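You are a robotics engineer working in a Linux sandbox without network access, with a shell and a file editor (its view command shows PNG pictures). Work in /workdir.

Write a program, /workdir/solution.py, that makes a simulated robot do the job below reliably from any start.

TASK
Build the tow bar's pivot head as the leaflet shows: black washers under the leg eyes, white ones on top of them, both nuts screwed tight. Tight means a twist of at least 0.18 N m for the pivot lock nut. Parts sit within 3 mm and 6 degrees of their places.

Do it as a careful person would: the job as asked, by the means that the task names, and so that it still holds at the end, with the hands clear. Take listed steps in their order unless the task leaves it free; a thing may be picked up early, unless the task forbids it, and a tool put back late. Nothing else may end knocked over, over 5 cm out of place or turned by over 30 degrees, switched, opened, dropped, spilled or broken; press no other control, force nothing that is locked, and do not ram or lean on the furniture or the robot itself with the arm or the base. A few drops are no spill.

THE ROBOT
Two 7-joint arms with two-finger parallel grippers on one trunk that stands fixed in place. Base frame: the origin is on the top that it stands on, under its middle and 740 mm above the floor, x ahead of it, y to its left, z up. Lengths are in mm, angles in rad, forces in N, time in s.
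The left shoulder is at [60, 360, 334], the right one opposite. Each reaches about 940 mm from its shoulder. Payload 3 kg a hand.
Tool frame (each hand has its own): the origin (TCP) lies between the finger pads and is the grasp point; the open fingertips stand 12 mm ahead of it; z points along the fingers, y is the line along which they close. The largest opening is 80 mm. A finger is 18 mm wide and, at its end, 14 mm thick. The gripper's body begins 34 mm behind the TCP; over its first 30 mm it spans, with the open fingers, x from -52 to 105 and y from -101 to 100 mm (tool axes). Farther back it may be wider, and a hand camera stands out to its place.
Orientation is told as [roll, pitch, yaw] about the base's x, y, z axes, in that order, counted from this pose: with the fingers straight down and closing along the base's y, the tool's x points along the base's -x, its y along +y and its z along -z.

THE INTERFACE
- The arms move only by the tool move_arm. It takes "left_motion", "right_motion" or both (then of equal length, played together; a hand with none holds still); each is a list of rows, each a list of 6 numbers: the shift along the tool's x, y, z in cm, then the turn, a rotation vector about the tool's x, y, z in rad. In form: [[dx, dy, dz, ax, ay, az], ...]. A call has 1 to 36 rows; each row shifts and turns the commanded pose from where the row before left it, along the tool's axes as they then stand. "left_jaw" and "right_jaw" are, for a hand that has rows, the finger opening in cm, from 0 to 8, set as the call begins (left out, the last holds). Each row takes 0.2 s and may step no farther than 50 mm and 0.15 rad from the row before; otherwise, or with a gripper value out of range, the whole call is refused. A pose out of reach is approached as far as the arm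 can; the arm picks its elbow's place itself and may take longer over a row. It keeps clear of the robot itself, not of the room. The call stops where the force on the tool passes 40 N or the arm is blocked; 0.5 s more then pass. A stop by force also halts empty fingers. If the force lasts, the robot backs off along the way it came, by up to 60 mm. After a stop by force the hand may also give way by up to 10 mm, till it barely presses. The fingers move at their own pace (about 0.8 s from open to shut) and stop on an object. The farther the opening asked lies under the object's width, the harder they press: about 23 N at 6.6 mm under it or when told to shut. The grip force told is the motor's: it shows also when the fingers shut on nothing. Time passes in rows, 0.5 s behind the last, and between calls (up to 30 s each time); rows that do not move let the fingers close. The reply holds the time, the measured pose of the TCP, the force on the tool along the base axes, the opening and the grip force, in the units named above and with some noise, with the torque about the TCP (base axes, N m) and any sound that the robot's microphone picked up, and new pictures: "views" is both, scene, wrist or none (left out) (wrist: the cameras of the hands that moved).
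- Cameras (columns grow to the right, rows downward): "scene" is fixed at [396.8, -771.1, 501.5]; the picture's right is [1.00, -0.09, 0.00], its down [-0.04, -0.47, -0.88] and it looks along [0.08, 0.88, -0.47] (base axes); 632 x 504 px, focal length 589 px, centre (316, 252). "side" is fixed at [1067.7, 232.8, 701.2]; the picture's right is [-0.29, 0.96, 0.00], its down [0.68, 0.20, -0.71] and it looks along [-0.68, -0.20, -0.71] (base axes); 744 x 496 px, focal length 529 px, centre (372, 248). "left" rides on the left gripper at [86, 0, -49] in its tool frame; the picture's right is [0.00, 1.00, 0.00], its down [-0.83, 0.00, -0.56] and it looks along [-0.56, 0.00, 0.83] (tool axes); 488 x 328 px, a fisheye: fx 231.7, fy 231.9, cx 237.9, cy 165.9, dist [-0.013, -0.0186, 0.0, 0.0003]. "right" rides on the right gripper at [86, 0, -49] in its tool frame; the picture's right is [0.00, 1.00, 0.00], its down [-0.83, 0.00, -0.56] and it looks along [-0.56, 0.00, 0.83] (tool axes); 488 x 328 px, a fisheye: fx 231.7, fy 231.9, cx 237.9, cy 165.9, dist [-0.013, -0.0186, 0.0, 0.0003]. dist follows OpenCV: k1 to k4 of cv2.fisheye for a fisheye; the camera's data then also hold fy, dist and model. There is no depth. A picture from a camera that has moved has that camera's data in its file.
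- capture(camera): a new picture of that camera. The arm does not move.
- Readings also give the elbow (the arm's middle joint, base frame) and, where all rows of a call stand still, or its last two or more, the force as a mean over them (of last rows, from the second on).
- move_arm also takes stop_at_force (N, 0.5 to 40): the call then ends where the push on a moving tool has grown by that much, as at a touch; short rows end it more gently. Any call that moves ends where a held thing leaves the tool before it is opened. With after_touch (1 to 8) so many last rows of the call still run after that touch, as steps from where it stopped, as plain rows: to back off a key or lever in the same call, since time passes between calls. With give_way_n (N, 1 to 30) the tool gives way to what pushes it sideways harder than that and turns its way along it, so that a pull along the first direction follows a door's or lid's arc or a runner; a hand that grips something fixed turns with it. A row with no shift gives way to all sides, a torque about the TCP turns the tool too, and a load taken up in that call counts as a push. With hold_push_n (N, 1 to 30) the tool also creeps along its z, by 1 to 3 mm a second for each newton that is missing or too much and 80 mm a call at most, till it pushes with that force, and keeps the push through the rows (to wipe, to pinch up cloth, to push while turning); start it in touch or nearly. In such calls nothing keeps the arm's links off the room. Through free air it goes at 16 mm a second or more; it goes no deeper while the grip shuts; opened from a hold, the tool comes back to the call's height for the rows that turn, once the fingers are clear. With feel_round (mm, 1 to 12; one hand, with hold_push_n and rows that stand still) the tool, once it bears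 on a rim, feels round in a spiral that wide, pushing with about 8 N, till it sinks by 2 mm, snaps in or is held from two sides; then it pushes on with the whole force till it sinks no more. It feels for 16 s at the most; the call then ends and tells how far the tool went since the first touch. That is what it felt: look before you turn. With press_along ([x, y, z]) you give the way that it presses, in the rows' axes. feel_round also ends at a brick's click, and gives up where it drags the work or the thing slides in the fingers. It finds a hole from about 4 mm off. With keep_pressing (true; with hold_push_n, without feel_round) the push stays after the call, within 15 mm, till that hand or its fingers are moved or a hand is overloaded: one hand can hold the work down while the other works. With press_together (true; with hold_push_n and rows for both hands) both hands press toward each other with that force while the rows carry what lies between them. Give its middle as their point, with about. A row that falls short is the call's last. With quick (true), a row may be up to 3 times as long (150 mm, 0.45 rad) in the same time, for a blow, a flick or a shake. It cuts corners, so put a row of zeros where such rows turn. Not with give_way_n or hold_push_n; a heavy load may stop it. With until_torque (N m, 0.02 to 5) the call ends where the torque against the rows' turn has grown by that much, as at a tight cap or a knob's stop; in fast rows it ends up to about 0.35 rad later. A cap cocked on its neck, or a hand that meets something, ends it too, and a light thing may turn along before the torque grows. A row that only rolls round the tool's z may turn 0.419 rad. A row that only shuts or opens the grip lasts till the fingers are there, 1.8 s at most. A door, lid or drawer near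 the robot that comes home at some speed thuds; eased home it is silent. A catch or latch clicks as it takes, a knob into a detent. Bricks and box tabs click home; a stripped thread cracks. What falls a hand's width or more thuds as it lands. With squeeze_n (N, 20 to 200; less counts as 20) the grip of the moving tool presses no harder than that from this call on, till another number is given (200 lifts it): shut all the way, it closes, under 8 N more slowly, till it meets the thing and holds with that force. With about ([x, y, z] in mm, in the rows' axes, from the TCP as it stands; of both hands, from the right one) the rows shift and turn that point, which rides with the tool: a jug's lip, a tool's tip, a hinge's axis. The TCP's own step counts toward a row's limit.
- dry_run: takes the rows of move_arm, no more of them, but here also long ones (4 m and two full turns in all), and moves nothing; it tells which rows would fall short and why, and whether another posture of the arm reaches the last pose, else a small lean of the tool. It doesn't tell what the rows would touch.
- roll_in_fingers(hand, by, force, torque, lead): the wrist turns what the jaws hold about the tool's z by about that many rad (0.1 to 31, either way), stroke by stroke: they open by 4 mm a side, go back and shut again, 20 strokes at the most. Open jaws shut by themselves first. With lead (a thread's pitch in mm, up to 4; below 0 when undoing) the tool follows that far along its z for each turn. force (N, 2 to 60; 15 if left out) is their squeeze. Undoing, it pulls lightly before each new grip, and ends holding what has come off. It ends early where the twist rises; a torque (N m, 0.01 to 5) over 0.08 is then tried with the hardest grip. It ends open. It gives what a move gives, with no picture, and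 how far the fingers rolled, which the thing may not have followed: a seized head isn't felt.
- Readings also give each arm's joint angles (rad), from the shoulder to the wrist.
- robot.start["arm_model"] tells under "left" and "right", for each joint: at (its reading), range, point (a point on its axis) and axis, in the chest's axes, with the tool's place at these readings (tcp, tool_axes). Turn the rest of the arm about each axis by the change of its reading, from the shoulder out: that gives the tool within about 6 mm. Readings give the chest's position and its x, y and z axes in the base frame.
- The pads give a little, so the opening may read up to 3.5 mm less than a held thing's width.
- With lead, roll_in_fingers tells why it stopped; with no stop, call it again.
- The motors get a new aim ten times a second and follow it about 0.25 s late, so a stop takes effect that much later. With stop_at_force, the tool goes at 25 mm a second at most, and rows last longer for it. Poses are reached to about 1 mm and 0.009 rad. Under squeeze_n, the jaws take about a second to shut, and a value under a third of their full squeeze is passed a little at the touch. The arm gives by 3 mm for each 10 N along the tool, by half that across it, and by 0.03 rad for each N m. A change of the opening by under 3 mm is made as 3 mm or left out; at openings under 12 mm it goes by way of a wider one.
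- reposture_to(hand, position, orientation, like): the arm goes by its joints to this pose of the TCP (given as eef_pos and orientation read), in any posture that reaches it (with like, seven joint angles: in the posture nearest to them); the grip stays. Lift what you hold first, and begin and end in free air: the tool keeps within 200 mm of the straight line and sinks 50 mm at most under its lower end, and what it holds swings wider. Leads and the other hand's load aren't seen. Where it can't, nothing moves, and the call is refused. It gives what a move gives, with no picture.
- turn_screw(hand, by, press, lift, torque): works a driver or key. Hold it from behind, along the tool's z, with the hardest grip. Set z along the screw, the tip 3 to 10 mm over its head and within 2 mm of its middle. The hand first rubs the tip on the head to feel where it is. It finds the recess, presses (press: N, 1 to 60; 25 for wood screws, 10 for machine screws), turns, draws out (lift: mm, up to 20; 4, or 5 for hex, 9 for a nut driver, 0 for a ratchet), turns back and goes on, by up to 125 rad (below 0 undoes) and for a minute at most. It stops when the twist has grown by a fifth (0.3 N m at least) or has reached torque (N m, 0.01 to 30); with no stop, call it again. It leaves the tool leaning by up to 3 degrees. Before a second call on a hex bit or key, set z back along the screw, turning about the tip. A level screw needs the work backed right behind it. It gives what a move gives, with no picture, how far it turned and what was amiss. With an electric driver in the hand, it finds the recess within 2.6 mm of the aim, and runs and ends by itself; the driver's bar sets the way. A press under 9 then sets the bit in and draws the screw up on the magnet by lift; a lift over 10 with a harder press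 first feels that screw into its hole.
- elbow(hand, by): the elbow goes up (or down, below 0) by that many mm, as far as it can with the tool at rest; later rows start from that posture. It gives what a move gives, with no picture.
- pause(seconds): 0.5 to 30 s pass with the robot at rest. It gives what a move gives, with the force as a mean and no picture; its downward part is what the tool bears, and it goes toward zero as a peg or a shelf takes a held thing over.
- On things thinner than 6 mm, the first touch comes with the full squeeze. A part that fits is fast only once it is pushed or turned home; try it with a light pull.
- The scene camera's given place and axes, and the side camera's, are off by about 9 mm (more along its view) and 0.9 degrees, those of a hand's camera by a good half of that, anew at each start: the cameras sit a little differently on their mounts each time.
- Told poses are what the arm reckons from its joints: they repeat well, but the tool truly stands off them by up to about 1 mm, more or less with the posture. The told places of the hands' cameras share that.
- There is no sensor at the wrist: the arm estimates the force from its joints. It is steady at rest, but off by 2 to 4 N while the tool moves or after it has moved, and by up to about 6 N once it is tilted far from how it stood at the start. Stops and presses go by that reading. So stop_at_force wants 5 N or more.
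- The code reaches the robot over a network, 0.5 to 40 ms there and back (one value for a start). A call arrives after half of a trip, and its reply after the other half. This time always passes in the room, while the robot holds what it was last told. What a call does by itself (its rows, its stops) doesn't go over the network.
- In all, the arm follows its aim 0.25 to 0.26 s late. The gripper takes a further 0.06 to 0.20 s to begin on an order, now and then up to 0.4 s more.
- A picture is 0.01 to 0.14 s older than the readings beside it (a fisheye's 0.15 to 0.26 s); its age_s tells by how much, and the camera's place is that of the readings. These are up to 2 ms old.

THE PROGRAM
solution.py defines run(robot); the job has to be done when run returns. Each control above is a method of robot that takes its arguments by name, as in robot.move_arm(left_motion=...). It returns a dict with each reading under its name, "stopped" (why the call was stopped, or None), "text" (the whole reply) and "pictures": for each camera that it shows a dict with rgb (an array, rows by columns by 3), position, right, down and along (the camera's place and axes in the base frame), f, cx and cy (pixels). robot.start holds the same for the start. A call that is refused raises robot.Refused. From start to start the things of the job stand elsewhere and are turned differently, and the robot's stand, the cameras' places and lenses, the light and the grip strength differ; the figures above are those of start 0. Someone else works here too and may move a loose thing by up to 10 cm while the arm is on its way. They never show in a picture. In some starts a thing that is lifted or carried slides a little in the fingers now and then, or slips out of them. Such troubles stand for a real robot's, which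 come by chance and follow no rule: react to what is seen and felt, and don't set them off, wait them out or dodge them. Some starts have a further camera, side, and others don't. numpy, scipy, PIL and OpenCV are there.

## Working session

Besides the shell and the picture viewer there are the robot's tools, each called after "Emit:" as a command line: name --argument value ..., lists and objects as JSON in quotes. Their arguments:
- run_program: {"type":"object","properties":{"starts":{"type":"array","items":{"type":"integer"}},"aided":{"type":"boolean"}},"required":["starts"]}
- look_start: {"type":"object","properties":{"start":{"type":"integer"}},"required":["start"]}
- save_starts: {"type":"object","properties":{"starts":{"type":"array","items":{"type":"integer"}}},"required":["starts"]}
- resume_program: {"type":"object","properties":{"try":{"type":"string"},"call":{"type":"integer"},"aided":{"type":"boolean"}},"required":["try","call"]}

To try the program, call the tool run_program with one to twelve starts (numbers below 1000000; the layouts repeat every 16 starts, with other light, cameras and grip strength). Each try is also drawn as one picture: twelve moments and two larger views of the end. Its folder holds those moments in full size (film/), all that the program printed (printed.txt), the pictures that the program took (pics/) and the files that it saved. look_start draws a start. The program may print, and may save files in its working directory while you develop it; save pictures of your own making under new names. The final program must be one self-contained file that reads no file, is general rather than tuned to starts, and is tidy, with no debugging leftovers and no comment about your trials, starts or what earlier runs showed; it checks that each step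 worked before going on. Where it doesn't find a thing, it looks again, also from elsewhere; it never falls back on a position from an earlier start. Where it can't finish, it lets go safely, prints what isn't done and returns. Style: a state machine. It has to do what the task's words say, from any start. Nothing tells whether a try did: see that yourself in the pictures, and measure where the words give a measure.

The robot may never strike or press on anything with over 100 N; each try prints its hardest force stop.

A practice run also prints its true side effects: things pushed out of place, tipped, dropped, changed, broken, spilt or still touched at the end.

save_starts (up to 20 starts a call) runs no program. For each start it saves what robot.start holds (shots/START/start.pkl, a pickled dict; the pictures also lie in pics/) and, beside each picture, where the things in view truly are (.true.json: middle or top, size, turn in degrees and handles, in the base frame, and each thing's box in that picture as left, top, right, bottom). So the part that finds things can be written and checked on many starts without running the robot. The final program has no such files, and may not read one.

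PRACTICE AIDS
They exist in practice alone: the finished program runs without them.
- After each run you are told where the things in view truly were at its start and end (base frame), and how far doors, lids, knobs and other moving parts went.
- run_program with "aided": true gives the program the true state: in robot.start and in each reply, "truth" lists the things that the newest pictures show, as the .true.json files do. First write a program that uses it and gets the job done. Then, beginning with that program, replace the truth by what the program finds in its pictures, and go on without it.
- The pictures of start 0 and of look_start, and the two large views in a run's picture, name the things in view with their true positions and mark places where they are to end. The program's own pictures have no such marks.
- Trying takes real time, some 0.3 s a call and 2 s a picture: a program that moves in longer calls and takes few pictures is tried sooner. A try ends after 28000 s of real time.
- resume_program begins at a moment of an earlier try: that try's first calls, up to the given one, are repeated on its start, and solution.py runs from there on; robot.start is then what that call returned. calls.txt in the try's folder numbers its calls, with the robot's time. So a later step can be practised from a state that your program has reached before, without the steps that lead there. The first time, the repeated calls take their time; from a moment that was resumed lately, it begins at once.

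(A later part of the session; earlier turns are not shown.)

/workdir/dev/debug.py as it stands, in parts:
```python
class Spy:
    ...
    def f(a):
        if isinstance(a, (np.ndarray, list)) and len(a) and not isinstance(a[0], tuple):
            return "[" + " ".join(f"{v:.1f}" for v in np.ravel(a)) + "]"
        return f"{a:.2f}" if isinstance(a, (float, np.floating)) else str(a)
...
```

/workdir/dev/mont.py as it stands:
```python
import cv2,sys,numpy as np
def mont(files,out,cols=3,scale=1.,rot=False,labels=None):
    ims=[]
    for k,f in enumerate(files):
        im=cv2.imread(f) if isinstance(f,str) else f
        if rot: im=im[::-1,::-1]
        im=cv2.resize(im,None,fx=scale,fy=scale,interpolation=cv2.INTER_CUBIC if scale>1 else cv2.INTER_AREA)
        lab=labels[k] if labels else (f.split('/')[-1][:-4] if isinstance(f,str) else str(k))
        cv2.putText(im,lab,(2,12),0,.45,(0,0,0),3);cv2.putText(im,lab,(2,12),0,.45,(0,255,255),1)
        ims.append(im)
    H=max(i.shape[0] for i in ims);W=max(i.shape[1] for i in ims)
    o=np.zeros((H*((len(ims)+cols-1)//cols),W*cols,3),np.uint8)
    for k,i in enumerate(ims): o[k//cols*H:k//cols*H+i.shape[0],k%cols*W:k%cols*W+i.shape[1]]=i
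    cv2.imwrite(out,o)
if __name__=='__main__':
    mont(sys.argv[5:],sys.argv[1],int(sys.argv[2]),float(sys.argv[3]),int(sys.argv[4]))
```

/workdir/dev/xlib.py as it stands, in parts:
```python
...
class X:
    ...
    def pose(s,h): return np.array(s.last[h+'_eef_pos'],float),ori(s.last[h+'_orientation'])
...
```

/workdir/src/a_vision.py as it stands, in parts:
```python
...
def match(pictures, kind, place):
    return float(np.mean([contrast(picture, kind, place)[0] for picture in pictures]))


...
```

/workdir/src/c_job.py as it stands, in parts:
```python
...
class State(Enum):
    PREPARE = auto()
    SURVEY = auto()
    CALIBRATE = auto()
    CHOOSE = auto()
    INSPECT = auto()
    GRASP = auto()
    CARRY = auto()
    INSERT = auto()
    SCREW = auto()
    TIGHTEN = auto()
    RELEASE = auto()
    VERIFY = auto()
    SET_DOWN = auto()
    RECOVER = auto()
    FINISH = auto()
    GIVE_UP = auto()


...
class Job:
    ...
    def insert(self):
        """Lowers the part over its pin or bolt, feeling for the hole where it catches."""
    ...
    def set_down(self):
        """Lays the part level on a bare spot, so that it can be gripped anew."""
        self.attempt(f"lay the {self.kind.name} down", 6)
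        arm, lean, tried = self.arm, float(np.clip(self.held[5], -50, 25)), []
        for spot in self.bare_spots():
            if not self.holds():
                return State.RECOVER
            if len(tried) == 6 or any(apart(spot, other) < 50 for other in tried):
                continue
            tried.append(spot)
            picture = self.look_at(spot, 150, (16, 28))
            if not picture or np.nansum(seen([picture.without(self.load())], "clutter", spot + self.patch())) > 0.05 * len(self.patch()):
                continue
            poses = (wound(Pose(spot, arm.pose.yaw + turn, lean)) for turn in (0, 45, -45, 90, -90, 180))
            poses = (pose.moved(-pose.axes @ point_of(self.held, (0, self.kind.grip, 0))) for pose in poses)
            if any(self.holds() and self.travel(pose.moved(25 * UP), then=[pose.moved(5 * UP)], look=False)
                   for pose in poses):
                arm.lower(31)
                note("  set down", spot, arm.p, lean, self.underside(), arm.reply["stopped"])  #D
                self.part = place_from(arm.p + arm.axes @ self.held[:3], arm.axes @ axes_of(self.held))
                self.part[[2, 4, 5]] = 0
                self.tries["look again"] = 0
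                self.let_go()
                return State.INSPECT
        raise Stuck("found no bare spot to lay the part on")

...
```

Emit:
run_program --starts '[17,18,19,22,23,26,28,30]'

```text
start 17: the program ran to its end; ended at 511 s after 363 calls; force stops 0; side effects: pv nut1 is still touched; picture: runs/019_start17/film.png
truly, at the start (base frame, mm): tow bar yoke middle [392.0, 5.0, 37.0], turned 42.0 degrees; pivot bushing middle [113.0, -125.0, 20.0], turned 42.0 degrees; black thrust washer middle [263.0, -266.0, 15.0], turned 42.0 degrees; leg eye middle [614.0, 110.0, 16.0], turned 45.0 degrees; white thrust washer middle [212.0, -211.0, 15.0], turned 42.0 degrees; pivot bolt washer middle [90.0, -173.0, 10.0], turned -5.0 degrees; pivot bushing middle [202.0, -44.0, 20.0], turned 42.0 degrees; black thrust washer middle [329.0, -205.0, 15.0], turned 42.0 degrees; leg eye middle [668.0, 164.0, 16.0], turned 45.0 degrees; white thrust washer middle [279.0, -150.0, 15.0], turned 42.0 degrees; pivot bolt washer middle [492.0, -138.0, 2.0], turned -130.0 degrees; leg bumper middle [158.0, -84.0, 18.0], turned 42.0 degrees; yoke top plate middle [569.0, 251.0, 17.0], turned 45.0 degrees; pivot lock nut middle [749.0, 176.0, 12.0], turned 45.0 degrees; pivot lock nut middle [696.0, 229.0, 12.0], turned 45.0 degrees; pivot leg tray middle [629.0, 191.0, 7.0], turned 45.0 degrees
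truly, at the end (base frame, mm): tow bar yoke middle [392.0, 5.0, 37.0], turned 42.0 degrees; pivot bushing middle [402.0, -75.0, 28.0], turned 174.0 degrees; black thrust washer middle [402.0, -75.0, 14.0], turned -95.0 degrees; leg eye middle [500.0, -32.0, 26.0], turned 59.0 degrees; white thrust washer middle [212.0, -211.0, 15.0], turned 42.0 degrees; pivot bolt washer middle [90.0, -173.0, 10.0], turned -5.0 degrees; pivot bushing middle [470.0, -14.0, 28.0], turned 158.0 degrees; black thrust washer middle [470.0, -14.0, 14.0], turned 160.0 degrees; leg eye middle [675.0, 193.0, 16.0], turned 49.0 degrees; white thrust washer middle [279.0, -150.0, 15.0], turned 42.0 degrees; pivot bolt washer middle [492.0, -138.0, 2.0], turned -130.0 degrees; leg bumper middle [435.0, -44.0, 26.0], turned 52.0 degrees; yoke top plate middle [569.0, 251.0, 17.0], turned 45.0 degrees; pivot lock nut middle [749.0, 176.0, 12.0], turned 45.0 degrees; pivot lock nut middle [696.0, 229.0, 12.0], turned 45.0 degrees; pivot leg tray middle [629.0, 191.0, 7.0], turned 45.0 degrees
Stopped: could not keep hold of the leg eye. Not done: leg eye, white thrust washer, white thrust washer, top plate, bolt washer, bolt washer, lock nut, lock nut

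start 18: the program ran to its end; ended at 764 s after 524 calls; force stops 0; side effects: none; picture: runs/019_start18/film.png
truly, at the start (base frame, mm): tow bar yoke middle [411.0, 9.0, 37.0], turned 47.0 degrees; pivot bushing middle [149.0, -166.0, 20.0], turned 45.0 degrees; black thrust washer middle [305.0, -300.0, 15.0], turned 45.0 degrees; leg eye middle [614.0, 110.0, 16.0], turned 45.0 degrees; white thrust washer middle [252.0, -247.0, 15.0], turned 45.0 degrees; pivot bolt washer middle [380.0, -301.0, 10.0], turned -160.0 degrees; pivot bushing middle [234.0, -81.0, 20.0], turned 45.0 degrees; black thrust washer middle [369.0, -236.0, 15.0], turned 45.0 degrees; leg eye middle [668.0, 164.0, 16.0], turned 45.0 degrees; white thrust washer middle [316.0, -183.0, 15.0], turned 45.0 degrees; pivot bolt washer middle [465.0, -145.0, 2.0], turned -162.0 degrees; leg bumper middle [192.0, -123.0, 18.0], turned 45.0 degrees; yoke top plate middle [569.0, 251.0, 17.0], turned 45.0 degrees; pivot lock nut middle [749.0, 176.0, 12.0], turned 45.0 degrees; pivot lock nut middle [696.0, 229.0, 12.0], turned 45.0 degrees; pivot leg tray middle [629.0, 191.0, 7.0], turned 45.0 degrees
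truly, at the end (base frame, mm): tow bar yoke middle [411.0, 9.0, 37.0], turned 47.0 degrees; pivot bushing middle [428.0, -70.0, 28.0], turned -132.0 degrees; black thrust washer middle [490.0, -3.0, 14.0], turned -73.0 degrees; leg eye middle [445.0, -100.0, 27.0], turned 29.0 degrees; white thrust washer middle [428.0, -71.0, 41.0], turned 168.0 degrees; pivot bolt washer middle [491.0, -3.0, 53.0], turned -90.0 degrees; pivot bushing middle [490.0, -3.0, 28.0], turned -83.0 degrees; black thrust washer middle [428.0, -70.0, 14.0], turned 167.0 degrees; leg eye middle [522.0, -16.0, 27.0], turned 66.0 degrees; white thrust washer middle [491.0, -3.0, 41.0], turned -73.0 degrees; pivot bolt washer middle [465.0, -145.0, 2.0], turned -162.0 degrees; leg bumper middle [460.0, -37.0, 26.0], turned 77.0 degrees; yoke top plate middle [459.0, -36.0, 47.0], turned 47.0 degrees; pivot lock nut middle [749.0, 176.0, 12.0], turned 45.0 degrees; pivot lock nut middle [696.0, 229.0, 12.0], turned 45.0 degrees; pivot leg tray middle [629.0, 191.0, 7.0], turned 45.0 degrees
Stopped: could not make out a bolt washer. Not done: bolt washer, lock nut, lock nut

start 19: the program ran to its end; ended at 905 s after 602 calls; force stops 0; side effects: none; picture: runs/019_start19/film.png
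truly, at the start (base frame, mm): tow bar yoke middle [396.0, 18.0, 37.0], turned 40.0 degrees; pivot bushing middle [134.0, -148.0, 20.0], turned 45.0 degrees; black thrust washer middle [290.0, -283.0, 15.0], turned 45.0 degrees; leg eye middle [614.0, 110.0, 16.0], turned 45.0 degrees; white thrust washer middle [237.0, -230.0, 15.0], turned 45.0 degrees; pivot bolt washer middle [360.0, -316.0, 2.0], turned -1.0 degrees; pivot bushing middle [219.0, -64.0, 20.0], turned 45.0 degrees; black thrust washer middle [354.0, -219.0, 15.0], turned 45.0 degrees; leg eye middle [668.0, 164.0, 16.0], turned 45.0 degrees; white thrust washer middle [301.0, -166.0, 15.0], turned 45.0 degrees; pivot bolt washer middle [332.0, -101.0, 9.0], turned -36.0 degrees; leg bumper middle [177.0, -106.0, 18.0], turned 45.0 degrees; yoke top plate middle [569.0, 251.0, 17.0], turned 45.0 degrees; pivot lock nut middle [749.0, 176.0, 12.0], turned 45.0 degrees; pivot lock nut middle [696.0, 229.0, 12.0], turned 45.0 degrees; pivot leg tray middle [629.0, 191.0, 7.0], turned 45.0 degrees
truly, at the end (base frame, mm): tow bar yoke middle [396.0, 18.0, 37.0], turned 40.0 degrees; pivot bushing middle [403.0, -62.0, 28.0], turned -97.0 degrees; black thrust washer middle [403.0, -62.0, 14.0], turned -81.0 degrees; leg eye middle [502.0, -21.0, 27.0], turned 58.0 degrees; white thrust washer middle [474.0, -3.0, 41.0], turned -80.0 degrees; pivot bolt washer middle [474.0, -3.0, 52.0], turned -113.0 degrees; pivot bushing middle [473.0, -3.0, 28.0], turned -92.0 degrees; black thrust washer middle [473.0, -3.0, 14.0], turned 129.0 degrees; leg eye middle [416.0, -93.0, 27.0], turned 23.0 degrees; white thrust washer middle [403.0, -62.0, 41.0], turned -81.0 degrees; pivot bolt washer middle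 [403.0, -62.0, 52.0], turned 45.0 degrees; leg bumper middle [438.0, -33.0, 26.0], turned 85.0 degrees; yoke top plate middle [438.0, -33.0, 47.0], turned 40.0 degrees; pivot lock nut middle [403.0, -62.0, 62.0], turned -143.0 degrees; pivot lock nut middle [474.0, -3.0, 62.0], turned -129.0 degrees; pivot washer tray middle [255.0, -184.0, 7.0], turned 45.0 degrees
The pivot head is built and both nuts are tight.

start 22: the program ran to its end; ended at 948 s after 667 calls; force stops 1, the hardest at 40 N; side effects: none; picture: runs/019_start22/film.png
truly, at the start (base frame, mm): tow bar yoke middle [374.0, 8.0, 37.0], turned 48.0 degrees; pivot bushing middle [134.0, -148.0, 20.0], turned 45.0 degrees; black thrust washer middle [290.0, -283.0, 15.0], turned 45.0 degrees; leg eye middle [614.0, 110.0, 16.0], turned 45.0 degrees; white thrust washer middle [237.0, -230.0, 15.0], turned 45.0 degrees; pivot bolt washer middle [142.0, -276.0, 2.0], turned 73.0 degrees; pivot bushing middle [219.0, -64.0, 20.0], turned 45.0 degrees; black thrust washer middle [354.0, -219.0, 15.0], turned 45.0 degrees; leg eye middle [668.0, 164.0, 16.0], turned 45.0 degrees; white thrust washer middle [301.0, -166.0, 15.0], turned 45.0 degrees; pivot bolt washer middle [231.0, 68.0, 2.0], turned -83.0 degrees; leg bumper middle [177.0, -106.0, 18.0], turned 45.0 degrees; yoke top plate middle [569.0, 251.0, 17.0], turned 45.0 degrees; pivot lock nut middle [749.0, 176.0, 12.0], turned 45.0 degrees; pivot lock nut middle [696.0, 229.0, 12.0], turned 45.0 degrees; brown bullet plug middle [546.0, 443.0, 7.0], turned -135.0 degrees
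truly, at the end (base frame, mm): tow bar yoke middle [374.0, 9.0, 37.0], turned 48.0 degrees; pivot bushing middle [393.0, -70.0, 28.0], turned 120.0 degrees; black thrust washer middle [453.0, -1.0, 14.0], turned -74.0 degrees; leg eye middle [409.0, -99.0, 27.0], turned 29.0 degrees; white thrust washer middle [454.0, -1.0, 41.0], turned -72.0 degrees; pivot bolt washer middle [142.0, -276.0, 2.0], turned 73.0 degrees; pivot bushing middle [454.0, -1.0, 28.0], turned -87.0 degrees; black thrust washer middle [393.0, -69.0, 14.0], turned 86.0 degrees; leg eye middle [484.0, -17.0, 27.0], turned 63.0 degrees; white thrust washer middle [393.0, -70.0, 41.0], turned -71.0 degrees; pivot bolt washer middle [454.0, -2.0, 53.0], turned 3.0 degrees; leg bumper middle [423.0, -35.0, 26.0], turned 79.0 degrees; yoke top plate middle [424.0, -35.0, 47.0], turned 49.0 degrees; pivot lock nut middle [749.0, 176.0, 12.0], turned 45.0 degrees; pivot lock nut middle [696.0, 229.0, 12.0], turned 45.0 degrees; pivot leg tray middle [629.0, 191.0, 7.0], turned 45.0 degrees
Stopped: could not make out a bolt washer. Not done: bolt washer, bolt washer, lock nut, lock nut

start 23: the program ran to its end; ended at 630 s after 431 calls; force stops 0; side effects: none; picture: runs/019_start23/film.png
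truly, at the start (base frame, mm): tow bar yoke middle [386.0, 12.0, 37.0], turned 51.0 degrees; pivot bushing middle [118.0, -117.0, 20.0], turned 42.0 degrees; black thrust washer middle [267.0, -259.0, 15.0], turned 42.0 degrees; leg eye middle [614.0, 110.0, 16.0], turned 45.0 degrees; white thrust washer middle [216.0, -203.0, 15.0], turned 42.0 degrees; pivot bolt washer middle [529.0, -148.0, 2.0], turned 38.0 degrees; pivot bushing middle [206.0, -36.0, 20.0], turned 42.0 degrees; black thrust washer middle [333.0, -198.0, 15.0], turned 42.0 degrees; leg eye middle [668.0, 164.0, 16.0], turned 45.0 degrees; white thrust washer middle [283.0, -143.0, 15.0], turned 42.0 degrees; pivot bolt washer middle [337.0, -123.0, 12.0], turned 111.0 degrees; leg bumper middle [162.0, -77.0, 18.0], turned 42.0 degrees; yoke top plate middle [569.0, 251.0, 17.0], turned 45.0 degrees; pivot lock nut middle [749.0, 176.0, 12.0], turned 45.0 degrees; pivot lock nut middle [696.0, 229.0, 12.0], turned 45.0 degrees; pivot leg tray middle [629.0, 191.0, 7.0], turned 45.0 degrees
truly, at the end (base frame, mm): tow bar yoke middle [388.0, 14.0, 37.0], turned 53.0 degrees; pivot bushing middle [414.0, -62.0, 28.0], turned -174.0 degrees; black thrust washer middle [406.0, -29.0, 17.0], turned -114.0 degrees; leg eye middle [614.0, 110.0, 16.0], turned 45.0 degrees; white thrust washer middle [216.0, -203.0, 15.0], turned 42.0 degrees; pivot bolt washer middle [529.0, -148.0, 2.0], turned 38.0 degrees; pivot bushing middle [469.0, 11.0, 28.0], turned -116.0 degrees; black thrust washer middle [467.0, -182.0, 2.0], turned -159.0 degrees; leg eye middle [668.0, 164.0, 16.0], turned 45.0 degrees; white thrust washer middle [283.0, -143.0, 15.0], turned 42.0 degrees; pivot bolt washer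 middle [337.0, -123.0, 12.0], turned 111.0 degrees; leg bumper middle [441.0, -26.0, 26.0], turned 79.0 degrees; yoke top plate middle [569.0, 251.0, 17.0], turned 45.0 degrees; pivot lock nut middle [749.0, 176.0, 12.0], turned 45.0 degrees; pivot lock nut middle [696.0, 229.0, 12.0], turned 45.0 degrees; pivot washer tray middle [236.0, -158.0, 7.0], turned 42.0 degrees
Stopped: could not make out a black thrust washer. Not done: black thrust washer, leg eye, leg eye, white thrust washer, white thrust washer, top plate, bolt washer, bolt washer, lock nut, lock nut

start 26: the program ran to its end; ended at 704 s after 773 calls; force stops 0; side effects: pv high0 on the floor; pv leaflet is still touched; picture: runs/019_start26/film.png
truly, at the start (base frame, mm): tow bar yoke middle [350.0, -18.0, 37.0], turned 43.0 degrees; pivot bushing middle [116.0, -194.0, 20.0], turned 38.0 degrees; black thrust washer middle [254.0, -346.0, 15.0], turned 38.0 degrees; leg eye middle [579.0, 75.0, 16.0], turned 45.0 degrees; white thrust washer middle [208.0, -287.0, 15.0], turned 38.0 degrees; pivot bolt washer middle [216.0, -352.0, 6.0], turned -171.0 degrees; pivot bushing middle [211.0, -120.0, 20.0], turned 38.0 degrees; black thrust washer middle [325.0, -291.0, 15.0], turned 38.0 degrees; leg eye middle [632.0, 128.0, 16.0], turned 45.0 degrees; white thrust washer middle [279.0, -232.0, 15.0], turned 38.0 degrees; pivot bolt washer middle [207.0, 35.0, 2.0], turned -114.0 degrees; leg bumper middle [163.0, -157.0, 18.0], turned 38.0 degrees; yoke top plate middle [534.0, 216.0, 17.0], turned 45.0 degrees; pivot lock nut middle [713.0, 141.0, 12.0], turned 45.0 degrees; pivot lock nut middle [660.0, 194.0, 12.0], turned 45.0 degrees; pivot leg tray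 middle [594.0, 156.0, 7.0], turned 45.0 degrees
truly, at the end (base frame, mm): tow bar yoke middle [350.0, -18.0, 37.0], turned 43.0 degrees; pivot bushing middle [361.0, -98.0, 28.0], turned 173.0 degrees; black thrust washer middle [362.0, -97.0, 14.0], turned 88.0 degrees; leg eye middle [375.0, -129.0, 26.0], turned 23.0 degrees; white thrust washer middle [963.0, 307.0, -738.0], turned -10.0 degrees; pivot bolt washer middle [216.0, -352.0, 6.0], turned -171.0 degrees; pivot bushing middle [429.0, -35.0, 28.0], turned -98.0 degrees; black thrust washer middle [429.0, -36.0, 14.0], turned -69.0 degrees; leg eye middle [459.0, -52.0, 26.0], turned 61.0 degrees; white thrust washer middle [430.0, -36.0, 42.0], turned -69.0 degrees; pivot bolt washer middle [207.0, 35.0, 2.0], turned -114.0 degrees; leg bumper middle [396.0, -67.0, 26.0], turned 81.0 degrees; yoke top plate middle [534.0, 216.0, 17.0], turned 45.0 degrees; pivot lock nut middle [713.0, 141.0, 12.0], turned 45.0 degrees; pivot lock nut middle [660.0, 194.0, 12.0], turned 45.0 degrees; pivot head leaflet middle [168.0, 227.0, 133.0], turned 39.0 degrees
Stopped: could not make out a white thrust washer. Not done: white thrust washer, top plate, bolt washer, bolt washer, lock nut, lock nut

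start 28: the program ran to its end; ended at 721 s after 525 calls; force stops 0; side effects: none; picture: runs/019_start28/film.png
truly, at the start (base frame, mm): tow bar yoke middle [396.0, -1.0, 37.0], turned 61.0 degrees; pivot bushing middle [134.0, -148.0, 20.0], turned 45.0 degrees; black thrust washer middle [290.0, -283.0, 15.0], turned 45.0 degrees; leg eye middle [614.0, 110.0, 16.0], turned 45.0 degrees; white thrust washer middle [237.0, -230.0, 15.0], turned 45.0 degrees; pivot bolt washer middle [195.0, -379.0, 2.0], turned -44.0 degrees; pivot bushing middle [219.0, -64.0, 20.0], turned 45.0 degrees; black thrust washer middle [354.0, -219.0, 15.0], turned 45.0 degrees; leg eye middle [668.0, 164.0, 16.0], turned 45.0 degrees; white thrust washer middle [301.0, -166.0, 15.0], turned 45.0 degrees; pivot bolt washer middle [209.0, 39.0, 2.0], turned -80.0 degrees; leg bumper middle [177.0, -106.0, 18.0], turned 45.0 degrees; yoke top plate middle [569.0, 251.0, 17.0], turned 45.0 degrees; pivot lock nut middle [749.0, 176.0, 12.0], turned 45.0 degrees; pivot lock nut middle [696.0, 229.0, 12.0], turned 45.0 degrees; pivot leg tray middle [629.0, 191.0, 7.0], turned 45.0 degrees
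truly, at the end (base frame, mm): tow bar yoke middle [396.0, -1.0, 37.0], turned 61.0 degrees; pivot bushing middle [432.0, -73.0, 28.0], turned -168.0 degrees; black thrust washer middle [432.0, -73.0, 14.0], turned 165.0 degrees; leg eye middle [455.0, -98.0, 27.0], turned 42.0 degrees; white thrust washer middle [477.0, 7.0, 41.0], turned -60.0 degrees; pivot bolt washer middle [195.0, -379.0, 2.0], turned -44.0 degrees; pivot bushing middle [476.0, 7.0, 28.0], turned -72.0 degrees; black thrust washer middle [477.0, 7.0, 14.0], turned 165.0 degrees; leg eye middle [510.0, 0.0, 27.0], turned 78.0 degrees; white thrust washer middle [432.0, -73.0, 41.0], turned 166.0 degrees; pivot bolt washer middle [477.0, 6.0, 53.0], turned 25.0 degrees; leg bumper middle [455.0, -34.0, 26.0], turned 106.0 degrees; yoke top plate middle [454.0, -33.0, 47.0], turned 61.0 degrees; pivot lock nut middle [475.0, -203.0, 8.0], turned 119.0 degrees; pivot lock nut middle [696.0, 229.0, 12.0], turned 45.0 degrees; pivot leg tray middle [629.0, 191.0, 7.0], turned 45.0 degrees
Stopped: could not make out a bolt washer. Not done: bolt washer, lock nut, lock nut

start 30: the program ran to its end; ended at 1061 s after 762 calls; force stops 0; side effects: none; picture: runs/019_start30/film.png
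truly, at the start (base frame, mm): tow bar yoke middle [396.0, 43.0, 37.0], turned 45.0 degrees; pivot bushing middle [134.0, -148.0, 20.0], turned 45.0 degrees; black thrust washer middle [290.0, -283.0, 15.0], turned 45.0 degrees; leg eye middle [614.0, 110.0, 16.0], turned 45.0 degrees; white thrust washer middle [237.0, -230.0, 15.0], turned 45.0 degrees; pivot bolt washer middle [71.0, -120.0, 2.0], turned -63.0 degrees; pivot bushing middle [219.0, -64.0, 20.0], turned 45.0 degrees; black thrust washer middle [354.0, -219.0, 15.0], turned 45.0 degrees; leg eye middle [668.0, 164.0, 16.0], turned 45.0 degrees; white thrust washer middle [301.0, -166.0, 15.0], turned 45.0 degrees; pivot bolt washer middle [453.0, -149.0, 2.0], turned -83.0 degrees; leg bumper middle [177.0, -106.0, 18.0], turned 45.0 degrees; yoke top plate middle [569.0, 251.0, 17.0], turned 45.0 degrees; pivot lock nut middle [749.0, 176.0, 12.0], turned 45.0 degrees; pivot lock nut middle [696.0, 229.0, 12.0], turned 45.0 degrees; pivot leg tray middle [629.0, 191.0, 7.0], turned 45.0 degrees
truly, at the end (base frame, mm): tow bar yoke middle [397.0, -4.0, 37.0], turned 51.0 degrees; pivot bushing middle [420.0, -81.0, 27.0], turned -127.0 degrees; black thrust washer middle [420.0, -81.0, 14.0], turned 129.0 degrees; leg eye middle [439.0, -110.0, 27.0], turned 34.0 degrees; white thrust washer middle [478.0, -10.0, 41.0], turned -55.0 degrees; pivot bolt washer middle [477.0, -10.0, 52.0], turned 46.0 degrees; pivot bushing middle [477.0, -9.0, 27.0], turned -71.0 degrees; black thrust washer middle [477.0, -9.0, 14.0], turned 87.0 degrees; leg eye middle [510.0, -22.0, 27.0], turned 69.0 degrees; white thrust washer middle [420.0, -82.0, 41.0], turned 173.0 degrees; pivot bolt washer middle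 [420.0, -81.0, 52.0], turned 72.0 degrees; leg bumper middle [449.0, -46.0, 26.0], turned 102.0 degrees; yoke top plate middle [449.0, -45.0, 47.0], turned 51.0 degrees; pivot lock nut middle [478.0, -10.0, 62.0], turned -119.0 degrees; pivot lock nut middle [420.0, -82.0, 62.0], turned -180.0 degrees; pivot leg tray middle [629.0, 191.0, 7.0], turned 45.0 degrees
The pivot head is built and both nuts are tight.
```

```bash
cd /workdir; cat > dev/lg.py <<'EOF'
"""lg.py RUN [from_done [to_done]] : compact log"""
import sys,re
run=sys.argv[1]; lo=int(sys.argv[2]) if len(sys.argv)>2 else 0; hi=int(sys.argv[3]) if len(sys.argv)>3 else 99
done=0; out=[]
for l in open(f'/workdir/runs/{run}/log.txt'):
    m=re.match(r'([A-Z_]+) (\d+) t=(\d+) #(\d+)',l)
    if m:
        done=int(m[2])
        if lo<=done<=hi and m[1] in('CHOOSE','SURVEY','RECOVER','SET_DOWN','GIVE_UP','CALIBRATE','FINISH','LOCATE'): out.append(f'\n{m[1][:3]}{done}#{m[4]}')
        continue
    if not lo<=done<=hi or 'stroke' in l: continue
    l=re.sub(r'stopped in row \d+ \(left hand\):? ?','',l.strip()); l=re.sub(r'; the commanded pose.*','',l).replace('the left tool went since the first touch','went').replace('the force on the tool changed by as much as was asked','touch')
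    l=re.sub(r'( -?0\.0)+\]',']',l); l=re.sub(r'(\d\d)\.\d+',r'\1',l) if l.startswith(('above','recover','set down')) else l
    out.append(' | '+l.replace(', ',','))
print(''.join(out))
EOF
python3 dev/lg.py 019_start17 6 | cut -c1-700 | head -12;  python3 dev/lg.py 019_start18 11 | cut -c1-330 | head -14
```

```text
CHO6#213 | leg eye [(0.74,647,216),(0.72,647,216),(0.43,209,-205),(0.39,278,-150)] | flat [648.5 216.9 4.3 49.2] 0.71 0.92 pic62 | above [674 194 28] -40 0 moved [-0.2 -0.4 0.0 -0.1] 0.64 pic63 | down [0.3 0.4 3.4] touch
REC6#223 | recover [674 194 31] 35 touch | looked about pic65
CHO6#229 | leg eye [(0.96,649,216),(0.96,649,216),(0.91,649,216),(0.9,649,216)] | flat [648.4 216.4 3.5 49.2] 0.70 0.85 pic67 | above [674 194 28] -40 0 moved [-0.1 0.2 0.0 -0.2] 0.70 pic68 | down [-0.1 -0.0 3.5] touch
REC6#241 | recover [673 194 32] 35 touch | looked about pic70
CHO6#247 | leg eye [(0.98,649,216),(0.98,649,216),(0.94,649,216),(0.93,649,216)] | flat [648.7 216.5 3.2 49.1] 0.67 0.85 pic72 | above [674 194 28] -40 0 moved [-0.2 -0.3 0.0 0.1] 0.64 pic73 | down [0.8 -0.7 3.5] touch
REC6#259 | recover [674 193 32] 35 touch | looked about pic75
CHO6#265 | leg eye [(0.98,650,216),(0.97,650,216),(0.9,649,216),(0.9,649,216)] | flat [648.5 216.5 3.3 49.2] 0.77 0.84 pic77 | above [673 194 28] -40 0 moved [-0.1 -0.1 0.0 -0.2] 0.64 pic78 | down [-0.0 0.4 3.5] touch
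REC6#277 | recover [673 194 32] 35 touch | looked about pic80
CHO6#283 | leg eye [(0.98,649,216),(0.98,649,216),(0.94,649,216),(0.93,649,216)] | flat [648.8 216.2 3.3 49.2] 0.78 0.84 pic82 | above [673 194 28] -40 0 moved [0.1 0.1 0.0 -0.1] 0.67 pic83 | down [0.1 0.2 3.3] touch
REC6#295 | recover [674 194 31] 35 touch | looked about pic85
CHO6#301 | leg eye [(0.98,649,216),(0.98,649,216),(0.92,649,216),(0.91,649,216)] | flat [648.4 216.3 3.8 49.1] 0.79 0.84 pic87 | above [674 194 28] -40 0 moved [-0.0 -0.1 0.0 -0.1] 0.66 pic88 | down [0.5 -0.4 3.5] touch

CHO11#366 | bolt washer [(0.22,701,231),(0.17,704,226),(0.1,740,172),(0.06,655,94)] | flat [690.2 223.7 1.7] 0.52 0.12 pic95 | leaning [694.1 228.4 12.3 0.0 -12.6 0.5] 0.48 0.33 | flat [696.2 222.6 4.0] 0.45 0.23 pic97 | leaning [694.5 228.1 13.0 0.0 3.2 -19.3] 0.49 0.39
CHO11#374 | bolt washer [(0.1,740,172),(0.06,655,94),(0.06,655,59),(0.06,713,117)] | flat [750.4 170.1 3.8] 0.55 0.21 pic99 | leaning [748.0 174.7 10.9 0.0 -14.2 4.7] 0.40 0.28 | flat [751.3 176.5 11.9] 0.55 0.20 pic101 | leaning [747.8 175.9 13.9 0.0 -12.7 8.5] 0.53 0.42
CHO11#382 | bolt washer [(0.23,763,171),(0.19,701,232),(0.06,655,94),(0.06,655,59)] | flat [753.5 173.7 -1.0] 0.51 0.15 pic103 | leaning [749.5 175.3 13.4 0.0 -5.2 10.5] 0.54 0.19 | flat [748.5 176.2 16.5] 0.59 0.12 pic105 | leaning [749.1 174.1 13.9 0.0 3.6 10.8] 0.48 0.37
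CHO11#390 | bolt washer [(0.2,753,191),(0.19,701,232),(0.06,655,94),(0.06,655,59)] | flat [749.1 177.6 11.0] 0.57 0.21 pic107 | leaning [749.5 178.4 8.3 0.0 -0.7 -13.5] 0.53 0.21 | flat [742.5 175.5 4.1] 0.52 0.20 pic109 | leaning [752.2 175.4 18.5 0.0 -10.0 -6.2] 0.43 0.35
CHO11#399 | bolt washer [(0.19,701,232),(0.18,734,179),(0.06,655,94),(0.06,655,59)] | flat [688.7 229.2 2.1] 0.52 0.12 pic111 | leaning [691.5 228.1 9.3 0.0 -9.6 2.1] 0.55 0.20 | flat [696.3 221.2 0.1] 0.47 0.15 pic113 | leaning [694.3 228.0 13.3 0.0 2.5 -17.8] 0.48 0.36
CHO11#407 | bolt washer [(0.18,734,179),(0.06,655,94),(0.06,655,59),(0.06,713,117)] | flat [753.0 165.4 -7.6] 0.46 0.15 pic115 | leaning [748.2 173.2 11.9 0.0 5.0 16.1] 0.56 0.27 | flat [759.2 172.1 -7.0] 0.43 0.17 pic117 | leaning [747.4 176.0 14.6 0.0 -10.2 11.0] 0.50 0.36
CHO11#415 | bolt washer [(0.11,698,227),(0.1,755,168),(0.06,655,94),(0.06,655,59)] | flat [697.5 226.1 10.2] 0.60 0.10 pic119 | leaning [699.1 224.5 6.7 0.0 -6.3 -11.6] 0.55 0.25 | flat [698.3 231.7 6.3] 0.53 0.21 pic121 | leaning [697.1 228.8 13.8 0.0 -12.0 -13.7] 0.53 0.22
CHO11#423 | bolt washer [(0.19,763,177),(0.1,755,168),(0.06,655,94),(0.06,655,59)] | flat [750.5 177.8 7.7] 0.53 0.17 pic123 | leaning [751.0 178.1 8.2 0.0 7.0 -10.8] 0.53 0.27 | flat [744.9 176.0 11.4] 0.52 0.14 pic125 | leaning [745.1 175.0 10.6 0.0 -16.9 -2.6] 0.46 0.29
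CHO11#431 | bolt washer [(0.11,735,175),(0.06,655,94),(0.06,655,59),(0.06,713,117)] | flat [741.0 172.4 -8.1] 0.48 0.12 pic127 | leaning [746.8 173.7 11.5 0.0 -14.9 -12.1] 0.43 0.23 | flat [750.3 172.1 10.2] 0.50 0.11 pic129 | leaning [748.9 173.0 11.1 0.0 -8.5 17.1] 0.53 0.31
CHO11#439 | bolt washer [(0.2,752,160),(0.12,692,226),(0.06,655,94),(0.06,655,59)] | flat [749.3 171.2 3.8] 0.54 0.14 pic131 | leaning [749.4 172.8 9.4 0.0 7.6 -20.8] 0.48 0.22 | flat [750.6 177.4 11.5] 0.42 0.25 pic133 | leaning [748.7 176.8 15.5 0.0 9.0 8.6] 0.53 0.24
CHO11#447 | bolt washer [(0.18,765,180),(0.17,702,241),(0.12,692,226),(0.06,655,94)] | flat [750.5 175.9 10.8] 0.44 0.22 pic135 | leaning [748.1 177.6 12.9 0.0 9.5 12.3] 0.49 0.27 | flat [748.1 179.3 7.0] 0.48 0.20 pic137 | leaning [747.8 177.7 13.6 0.0 9.4 18.2] 0.48 0.23
CHO11#455 | bolt washer [(0.17,702,241),(0.12,692,226),(0.06,655,94),(0.06,655,59)] | flat [695.9 231.9 7.1] 0.44 0.23 pic139 | leaning [696.2 231.6 9.1 0.0 6.5 -7.5] 0.55 0.27 | flat [690.2 228.5 5.6] 0.49 0.21 pic141 | leaning [694.1 228.1 11.8 0.0 3.3 -12.2] 0.51 0.24
CHO11#464 | bolt washer [(0.17,743,170),(0.14,681,232),(0.06,655,94),(0.06,655,59)] | flat [743.9 176.9 5.4] 0.44 0.23 pic143 | leaning [745.0 176.1 9.5 0.0 -13.3 6.6] 0.45 0.22 | flat [746.6 166.7 -7.1] 0.53 0.12 pic145 | leaning [749.6 174.3 12.4 0.0 4.9 10.5] 0.50 0.34
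```

```bash
cd /workdir; cat > dev/pv.py <<'EOF'
"""pv.py out cols scale RUN:n[,n..] ... : montage of the run's pictures by ordinal"""
import sys,glob; sys.path.insert(0,'/workdir/dev')
from mont import mont
def files(run): return sorted(glob.glob(f'/workdir/runs/{run}/pics/*_left.png'),key=lambda f:int(f.split('/')[-1].split('_')[0]))
if __name__=='__main__':
    F=[];L=[]
    for a in sys.argv[4:]:
        run,ns=a.split(':'); fs=files(run)
        for n in ns.split(','): F.append(fs[int(n)]); L.append(f'{run[9:]}:{n}')
    mont(F,sys.argv[1],int(sys.argv[2]),float(sys.argv[3]),True,L)
EOF
python3 dev/lg.py 019_start18 10 10 | cut -c1-900; python3 dev/lg.py 019_start22 10 | cut -c1-420 | grep -vE "leaning \[(69|74|75)" | head -12;  python3 dev/lg.py 019_start28 11 | cut -c1-620 | grep -vE "leaning \[(69|74|75).*leaning" | head -8
```

```text
CHO10#307 | bolt washer [(0.28,757,191),(0.24,760,171),(0.23,379,-301),(0.22,701,231)] | flat [751.0 177.0 8.1] 0.55 0.19 pic81 | leaning [750.4 176.8 11.9 0.0 18.4 9.5] 0.53 0.27 | flat [741.0 175.1 1.0] 0.52 0.17 pic83 | leaning [748.6 176.7 14.6 0.0 -14.8 -8.3] 0.47 0.36
CHO10#315 | bolt washer [(0.23,379,-301),(0.22,701,231),(0.17,704,226),(0.1,740,172)] | flat [376.0 -301.7 1.2] 0.42 0.51 pic85 | leaning [378.8 -301.2 10.1 0.0 29.3 29.8] 0.86 0.90 | above [383 -305 18] -224 0 moved [-0.2 -0.1] 0.62 pic86 | down [-0.2 -0.2 0.6] None [2.0 0.3 1.1] | gripped 28.80 30.60 [6.0 -0.2 -9.1 -135.5 0.3 -41.6]
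SET10#326 | key left hand would fall short row 5,6,7 (row 5: the arm is stretched; short by 4.0 mm and 0.14 rad; another posture of the arm reaches the last pose) | set down [656 -29] [658 -28 15] -41 4.75 touch | flat [656.5 -30.4 0.1] 1.00 0.53 pic89 | above [656 -30 12] 45 0 moved [0.1] 0.91 pic90 | down [-0.4 -1.0] touch | gripped 28.60 30.20 [0.6 0.3 -12.5 -44.8 -0.3 0.3] | in hand [1.2 0.2 -12.4 0.0 -0.3 0.1] moved [0.5 0.2 0.1 0.0 -0.3 -0.2] 0.90 0.57 pic91 | yoke [-0.8 -0.6 -0.2] 0.67 | lowered 51.26 False [-0.5 1.8 3.6] [0.7 -0.1] | yoke [0.2 0.4] 0.76 pic93 | seated [0.3 -0.2 0.1 0.0 -1.1 0.2] 0.65 0.38

CHO10#419 | bolt washer [(0.79,232,69),(0.72,232,69),(0.67,231,69),(0.56,142,-276)] | flat [232.1 69.1 -0.3] 0.95 0.56 pic112 | above [232 69 12] -225 0 moved [-0.2 -0.5] 0.91 pic113 | key stops so far 1,the hardest at 40 N | !! 432 move_arm the force on the tool passed its limit at 40 N (the readings are from after the stop) | down [0.4 0.7 -0.1] the force on the tool passed its limit at 40 N (the readings are from 
REC10#440 | recover [453 -2.0 69] 15 touch | looked about pic116
CHO10#446 | bolt washer [(0.05,455,23),(0.03,325,-36),(0.03,254,66)] | flat [457.1 27.7 6.5] 0.25 0.11 pic118 | leaning [456.2 22.8 0.7 0.0 -6.3 -9.1] 0.20 0.18 | flat [445.4 25.7 3.9] 0.16 0.09 pic120 | leaning [457.2 27.7 -3.0 0.0 35.8 -24.0] 0.20 0.12
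CHO10#454 | bolt washer [(0.03,325,-36),(0.03,254,66)] | nothing there 0.00 0.00 pic121
CHO10#456 | bolt washer [(0.03,254,66)] | nothing there 0.00 0.00 pic122
CHO10#458 | bolt washer [(0.04,106,37),(0.03,362,68)] | nothing there 0.18 0.15 pic123
CHO10#460 | bolt washer [(0.05,39,0),(0.03,362,68)] | nothing there 0.10 0.08 pic124
CHO10#463 | bolt washer [(0.05,-10,-116),(0.04,11,-122),(0.03,362,68)]
CHO10#470 | bolt washer [(0.04,11,-122),(0.03,362,68)] | flat [-8.7 -111.3 1.8] 0.29 0.16 pic126 | leaning [-7.8 -108.2 1.8 0.0 22.3 -11.1] 0.39 0.15 | flat [-5.8 -114.0 -0.6] 0.20 0.10 pic128 | leaning [-10.5 -121.3 35.0 0.0 19.1 -2.3] 0.26 0.17
CHO10#493 | bolt washer [(0.05,-105,-199),(0.04,-104,-199),(0.03,362,68)] | nothing there 0.36 0.11 pic129
CHO10#495 | bolt washer [(0.16,1,-113),(0.03,362,68)] | key left hand out of reach,approached as far as the arm can row 2 (row 2: the arm would meet the robot's body; short by 26.0 mm and 0.0 rad) | SHORT [-72.7 -59.2 1.0] 0.01 {} | nothing there 0.23 0.10 pic131

CHO11#341 | bolt washer [(0.44,196,-381),(0.37,196,-378),(0.37,198,-379),(0.34,758,176)]
CHO11#366 | bolt washer [(0.08,-12,-114),(0.08,650,68),(0.07,655,60),(0.07,656,94)]
CHO11#382 | bolt washer [(0.08,650,68),(0.07,655,60),(0.07,656,94),(0.07,709,126)] | nothing there 0.11 0.00 pic93
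CHO11#384 | bolt washer [(0.07,656,94),(0.07,709,126),(0.06,714,153),(0.06,635,117)] | nothing there 0.14 0.00 pic94
CHO11#403 | bolt washer [(0.07,709,126),(0.06,714,153),(0.06,635,117),(0.06,664,206)] | nothing there 0.14 0.00 pic103
CHO11#413 | bolt washer [(0.06,714,153),(0.06,635,117),(0.06,664,206),(0.06,614,146)] | nothing there 0.21 0.04 pic108
CHO11#431 | bolt washer [(0.06,635,117),(0.06,664,206),(0.06,614,146),(0.04,653,214)] | nothing there 0.00 0.00 pic117
```

```bash
cd /workdir; python3 dev/lg.py 019_start23 3 | cut -c1-620 | head -9;  python3 dev/lg.py 019_start26 8 | cut -c1-420 | head -9; python3 dev/lg.py 019_start30 0 1 | cut -c1-720 | head -12
```

```text
CHO3#111 | black thrust washer [(0.51,333,-195),(0.47,333,-198),(0.46,266,-258),(0.45,332,-197)] | flat [332.2 -197.1 15.0] 0.60 0.84 pic36 | leaning [332.1 -197.3 15.0 0.0 -4.8 -0.2] 0.69 0.85 | flat [333.2 -197.0 13.1] 0.80 0.87 pic38 | above [333 -197 25] -240 0 moved [0.0] 0.84 pic39 | down [-0.4 0.1 0.5] None [0.6 -0.5 1.5] | gripped 43.70 26.60 [-0.3 -0.3 -13.0 -119.9 -0.0 -0.1] | in hand [-0.7 -1.0 -13.2 0.0 0.4 -1.5] moved [-0.4 -1.0 -0.2 0.0 0.4 -1.3] 0.62 0.44 pic40 | yoke [-0.9 -0.3 -0.1] 0.98 | lowered 27.93 False [-0.1 0.3 2.1] [0.2 0.7] | yoke [0.5 0.3 0.1] 0.95 pic42 | seated [0.6 1.4 0.6 0.0 -0.7 
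CHO4#141 | black thrust washer [(0.46,266,-258),(0.42,267,-258),(0.33,267,-257),(0.26,267,-258)] | flat [266.5 -257.6 12.7] 0.84 0.81 pic44 | above [266 -257 25] -195 0 moved [-0.1 0.1] 0.69 pic45 | down [-0.2 -0.1 0.2] None [-0.2 0.1 0.6] | gripped 44.70 26.60 [-0.1 -0.2 -12.7 -164.9 0.0 -0.1] | !! 157 move_arm the held thing left the tool
REC4#157 | recover [402 -72 95] 0.80 the held thing left the tool | looked about pic47
CHO4#163 | black thrust washer [(0.06,327,46),(0.06,327,46)] | nothing there 0.17 0.10 pic48
CHO4#165
SUR4#165 | no survey from 740 85
CHO4#185 | black thrust washer [(0.05,338,32),(0.05,489,19),(0.04,330,44),(0.04,341,-118)] | flat [337.8 37.9 4.2] 0.26 0.14 pic60 | leaning [362.7 12.8 40.7 0.0 6.0 -40.3] 0.17 0.01 | flat [342.1 -0.2 -2.1] 0.15 0.10 pic62 | leaning [358.9 -11.5 24.3 0.0 36.6 -42.4] 0.22 0.03
CHO4#193 | black thrust washer [(0.05,489,19),(0.04,341,-118),(0.03,467,37)] | flat [466.8 7.5 12.8] 0.65 0.29 pic64 | leaning [510.3 27.4 63.0 0.0 18.8 -38.6] 0.15 0.05 | flat [465.4 7.9 12.2] 0.65 0.26 pic66 | leaning [471.5 52.5 50.8 0.0 5.8 32.1] 0.16 0.04

CHO8#416 | white thrust washer [(0.98,208,-287),(0.91,207,-287),(0.83,207,-287),(0.76,208,-287)] | flat [207.3 -287.0 13.1] 0.94 0.98 pic70 | above [205 -286 28] -15 -30 moved [0.4 0.1] 0.96 pic71 | down [0.1 0.3] None [1.7 0.6] | gripped 44.20 37.70 [9.4 0.0 -12.3 15.2 0.1 -30.3]
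SET8#464 | key heard thud | !! 466 move_arm the held thing left the tool | !! 466 heard: thud | !! 468 heard: thud
REC8#468 | recover [520 -200 100] 0.00 heard: thud | looked about pic75
CHO8#474
SUR8#474 | no survey from 740 85
CHO8#494 | white thrust washer [(0.07,81,37),(0.06,62,-276),(0.06,330,246),(0.04,663,192)] | nothing there 0.41 0.14 pic86
CHO8#496 | white thrust washer [(0.07,218,157),(0.06,62,-276),(0.06,330,246),(0.04,663,192)] | flat [213.7 165.1 -1.1] 0.35 0.13 pic88 | leaning [245.4 182.1 39.3 0.0 -15.1 35.6] 0.17 0.07 | flat [218.8 161.5 10.2] 0.36 0.11 pic90 | leaning [243.8 127.0 41.4 0.0 -31.5 -24.5] 0.38 0.08
CHO8#518 | white thrust washer [(0.06,62,-276),(0.06,330,246),(0.06,116,78),(0.04,663,192)]
 | key left joints allow a turn about the tool's z of [4.5 -2.6]
SUR0#2 | no survey from 740 85
CAL0#22 | leaflet [262.5 193.3] [-0.7 0.7] 210.00 | calibrated [446.4 -7.1 44.6] [442.1 -5.5 0.0 45.0 0.0 0.0 -1.4 -5.0 -0.3 0.0 -0.1 -0.6] 0.80 8 3 [119.0 95.0 74.0] | leaflet [272.2 191.9] [-0.7 0.7] 210.00
CHO0#34 | red bumper [(0.46,175,-107),(0.37,175,-106),(0.27,176,-107),(0.23,176,-106)] | flat [175.8 -107.2 4.6] 0.99 0.53 pic18 | above [176 -107 35] -15 0 moved [0.3] 0.92 pic19 | down [0.8 -0.0 0.8] None [0.3 -0.9 1.5] | gripped 22.00 33.00 [-0.8 -0.1 -32.5 14.8 0.0 0.2] | in hand [-0.3 -0.0 -32.3 0.0 -0.3 0.9] moved [0.6 -0.0 0.2 0.0 -0.3 0.7] 0.45 0.31 pic20 | yoke [0.2 0.7 0.1] 0.74 | lowered 12.63 True [0.9 -0.8 3.0] [0.7 0.2] | yoke [0.2 -0.6 -0.1] 0.82 pic22 | seated [-0.1 -0.4 0.6 0.0 -0.1] 0.84 0.43
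CHO1#63 | bushing [(0.73,218,-63),(0.69,217,-65),(0.67,133,-149),(0.62,218,-64)] | flat [218.2 -64.7 4.3] 0.77 0.73 pic24 | above [218 -64 37] -15 0 moved [-0.0 -0.2] 0.88 pic25 | down [0.2 0.1 0.2] None [-0.9 0.3 1.9] | gripped 23.20 33.00 [-0.3 -0.1 -33.5 14.7 0.1 0.2] | in hand [0.7 -0.0 -33.3 0.0 0.1 0.8] moved [1.0 -0.0 0.2 0.0 0.1 0.6] 0.78 0.79 pic26 | yoke [-0.7 -0.6 -0.1] 0.87 | lowered 12.56 True [0.0 0.4 2.3] [0.0 0.2] | yoke [0.2 0.3 -0.1] 0.88 pic28 | seated [0.3 0.1 0.1 0.0 -0.5] 0.60 0.34
```

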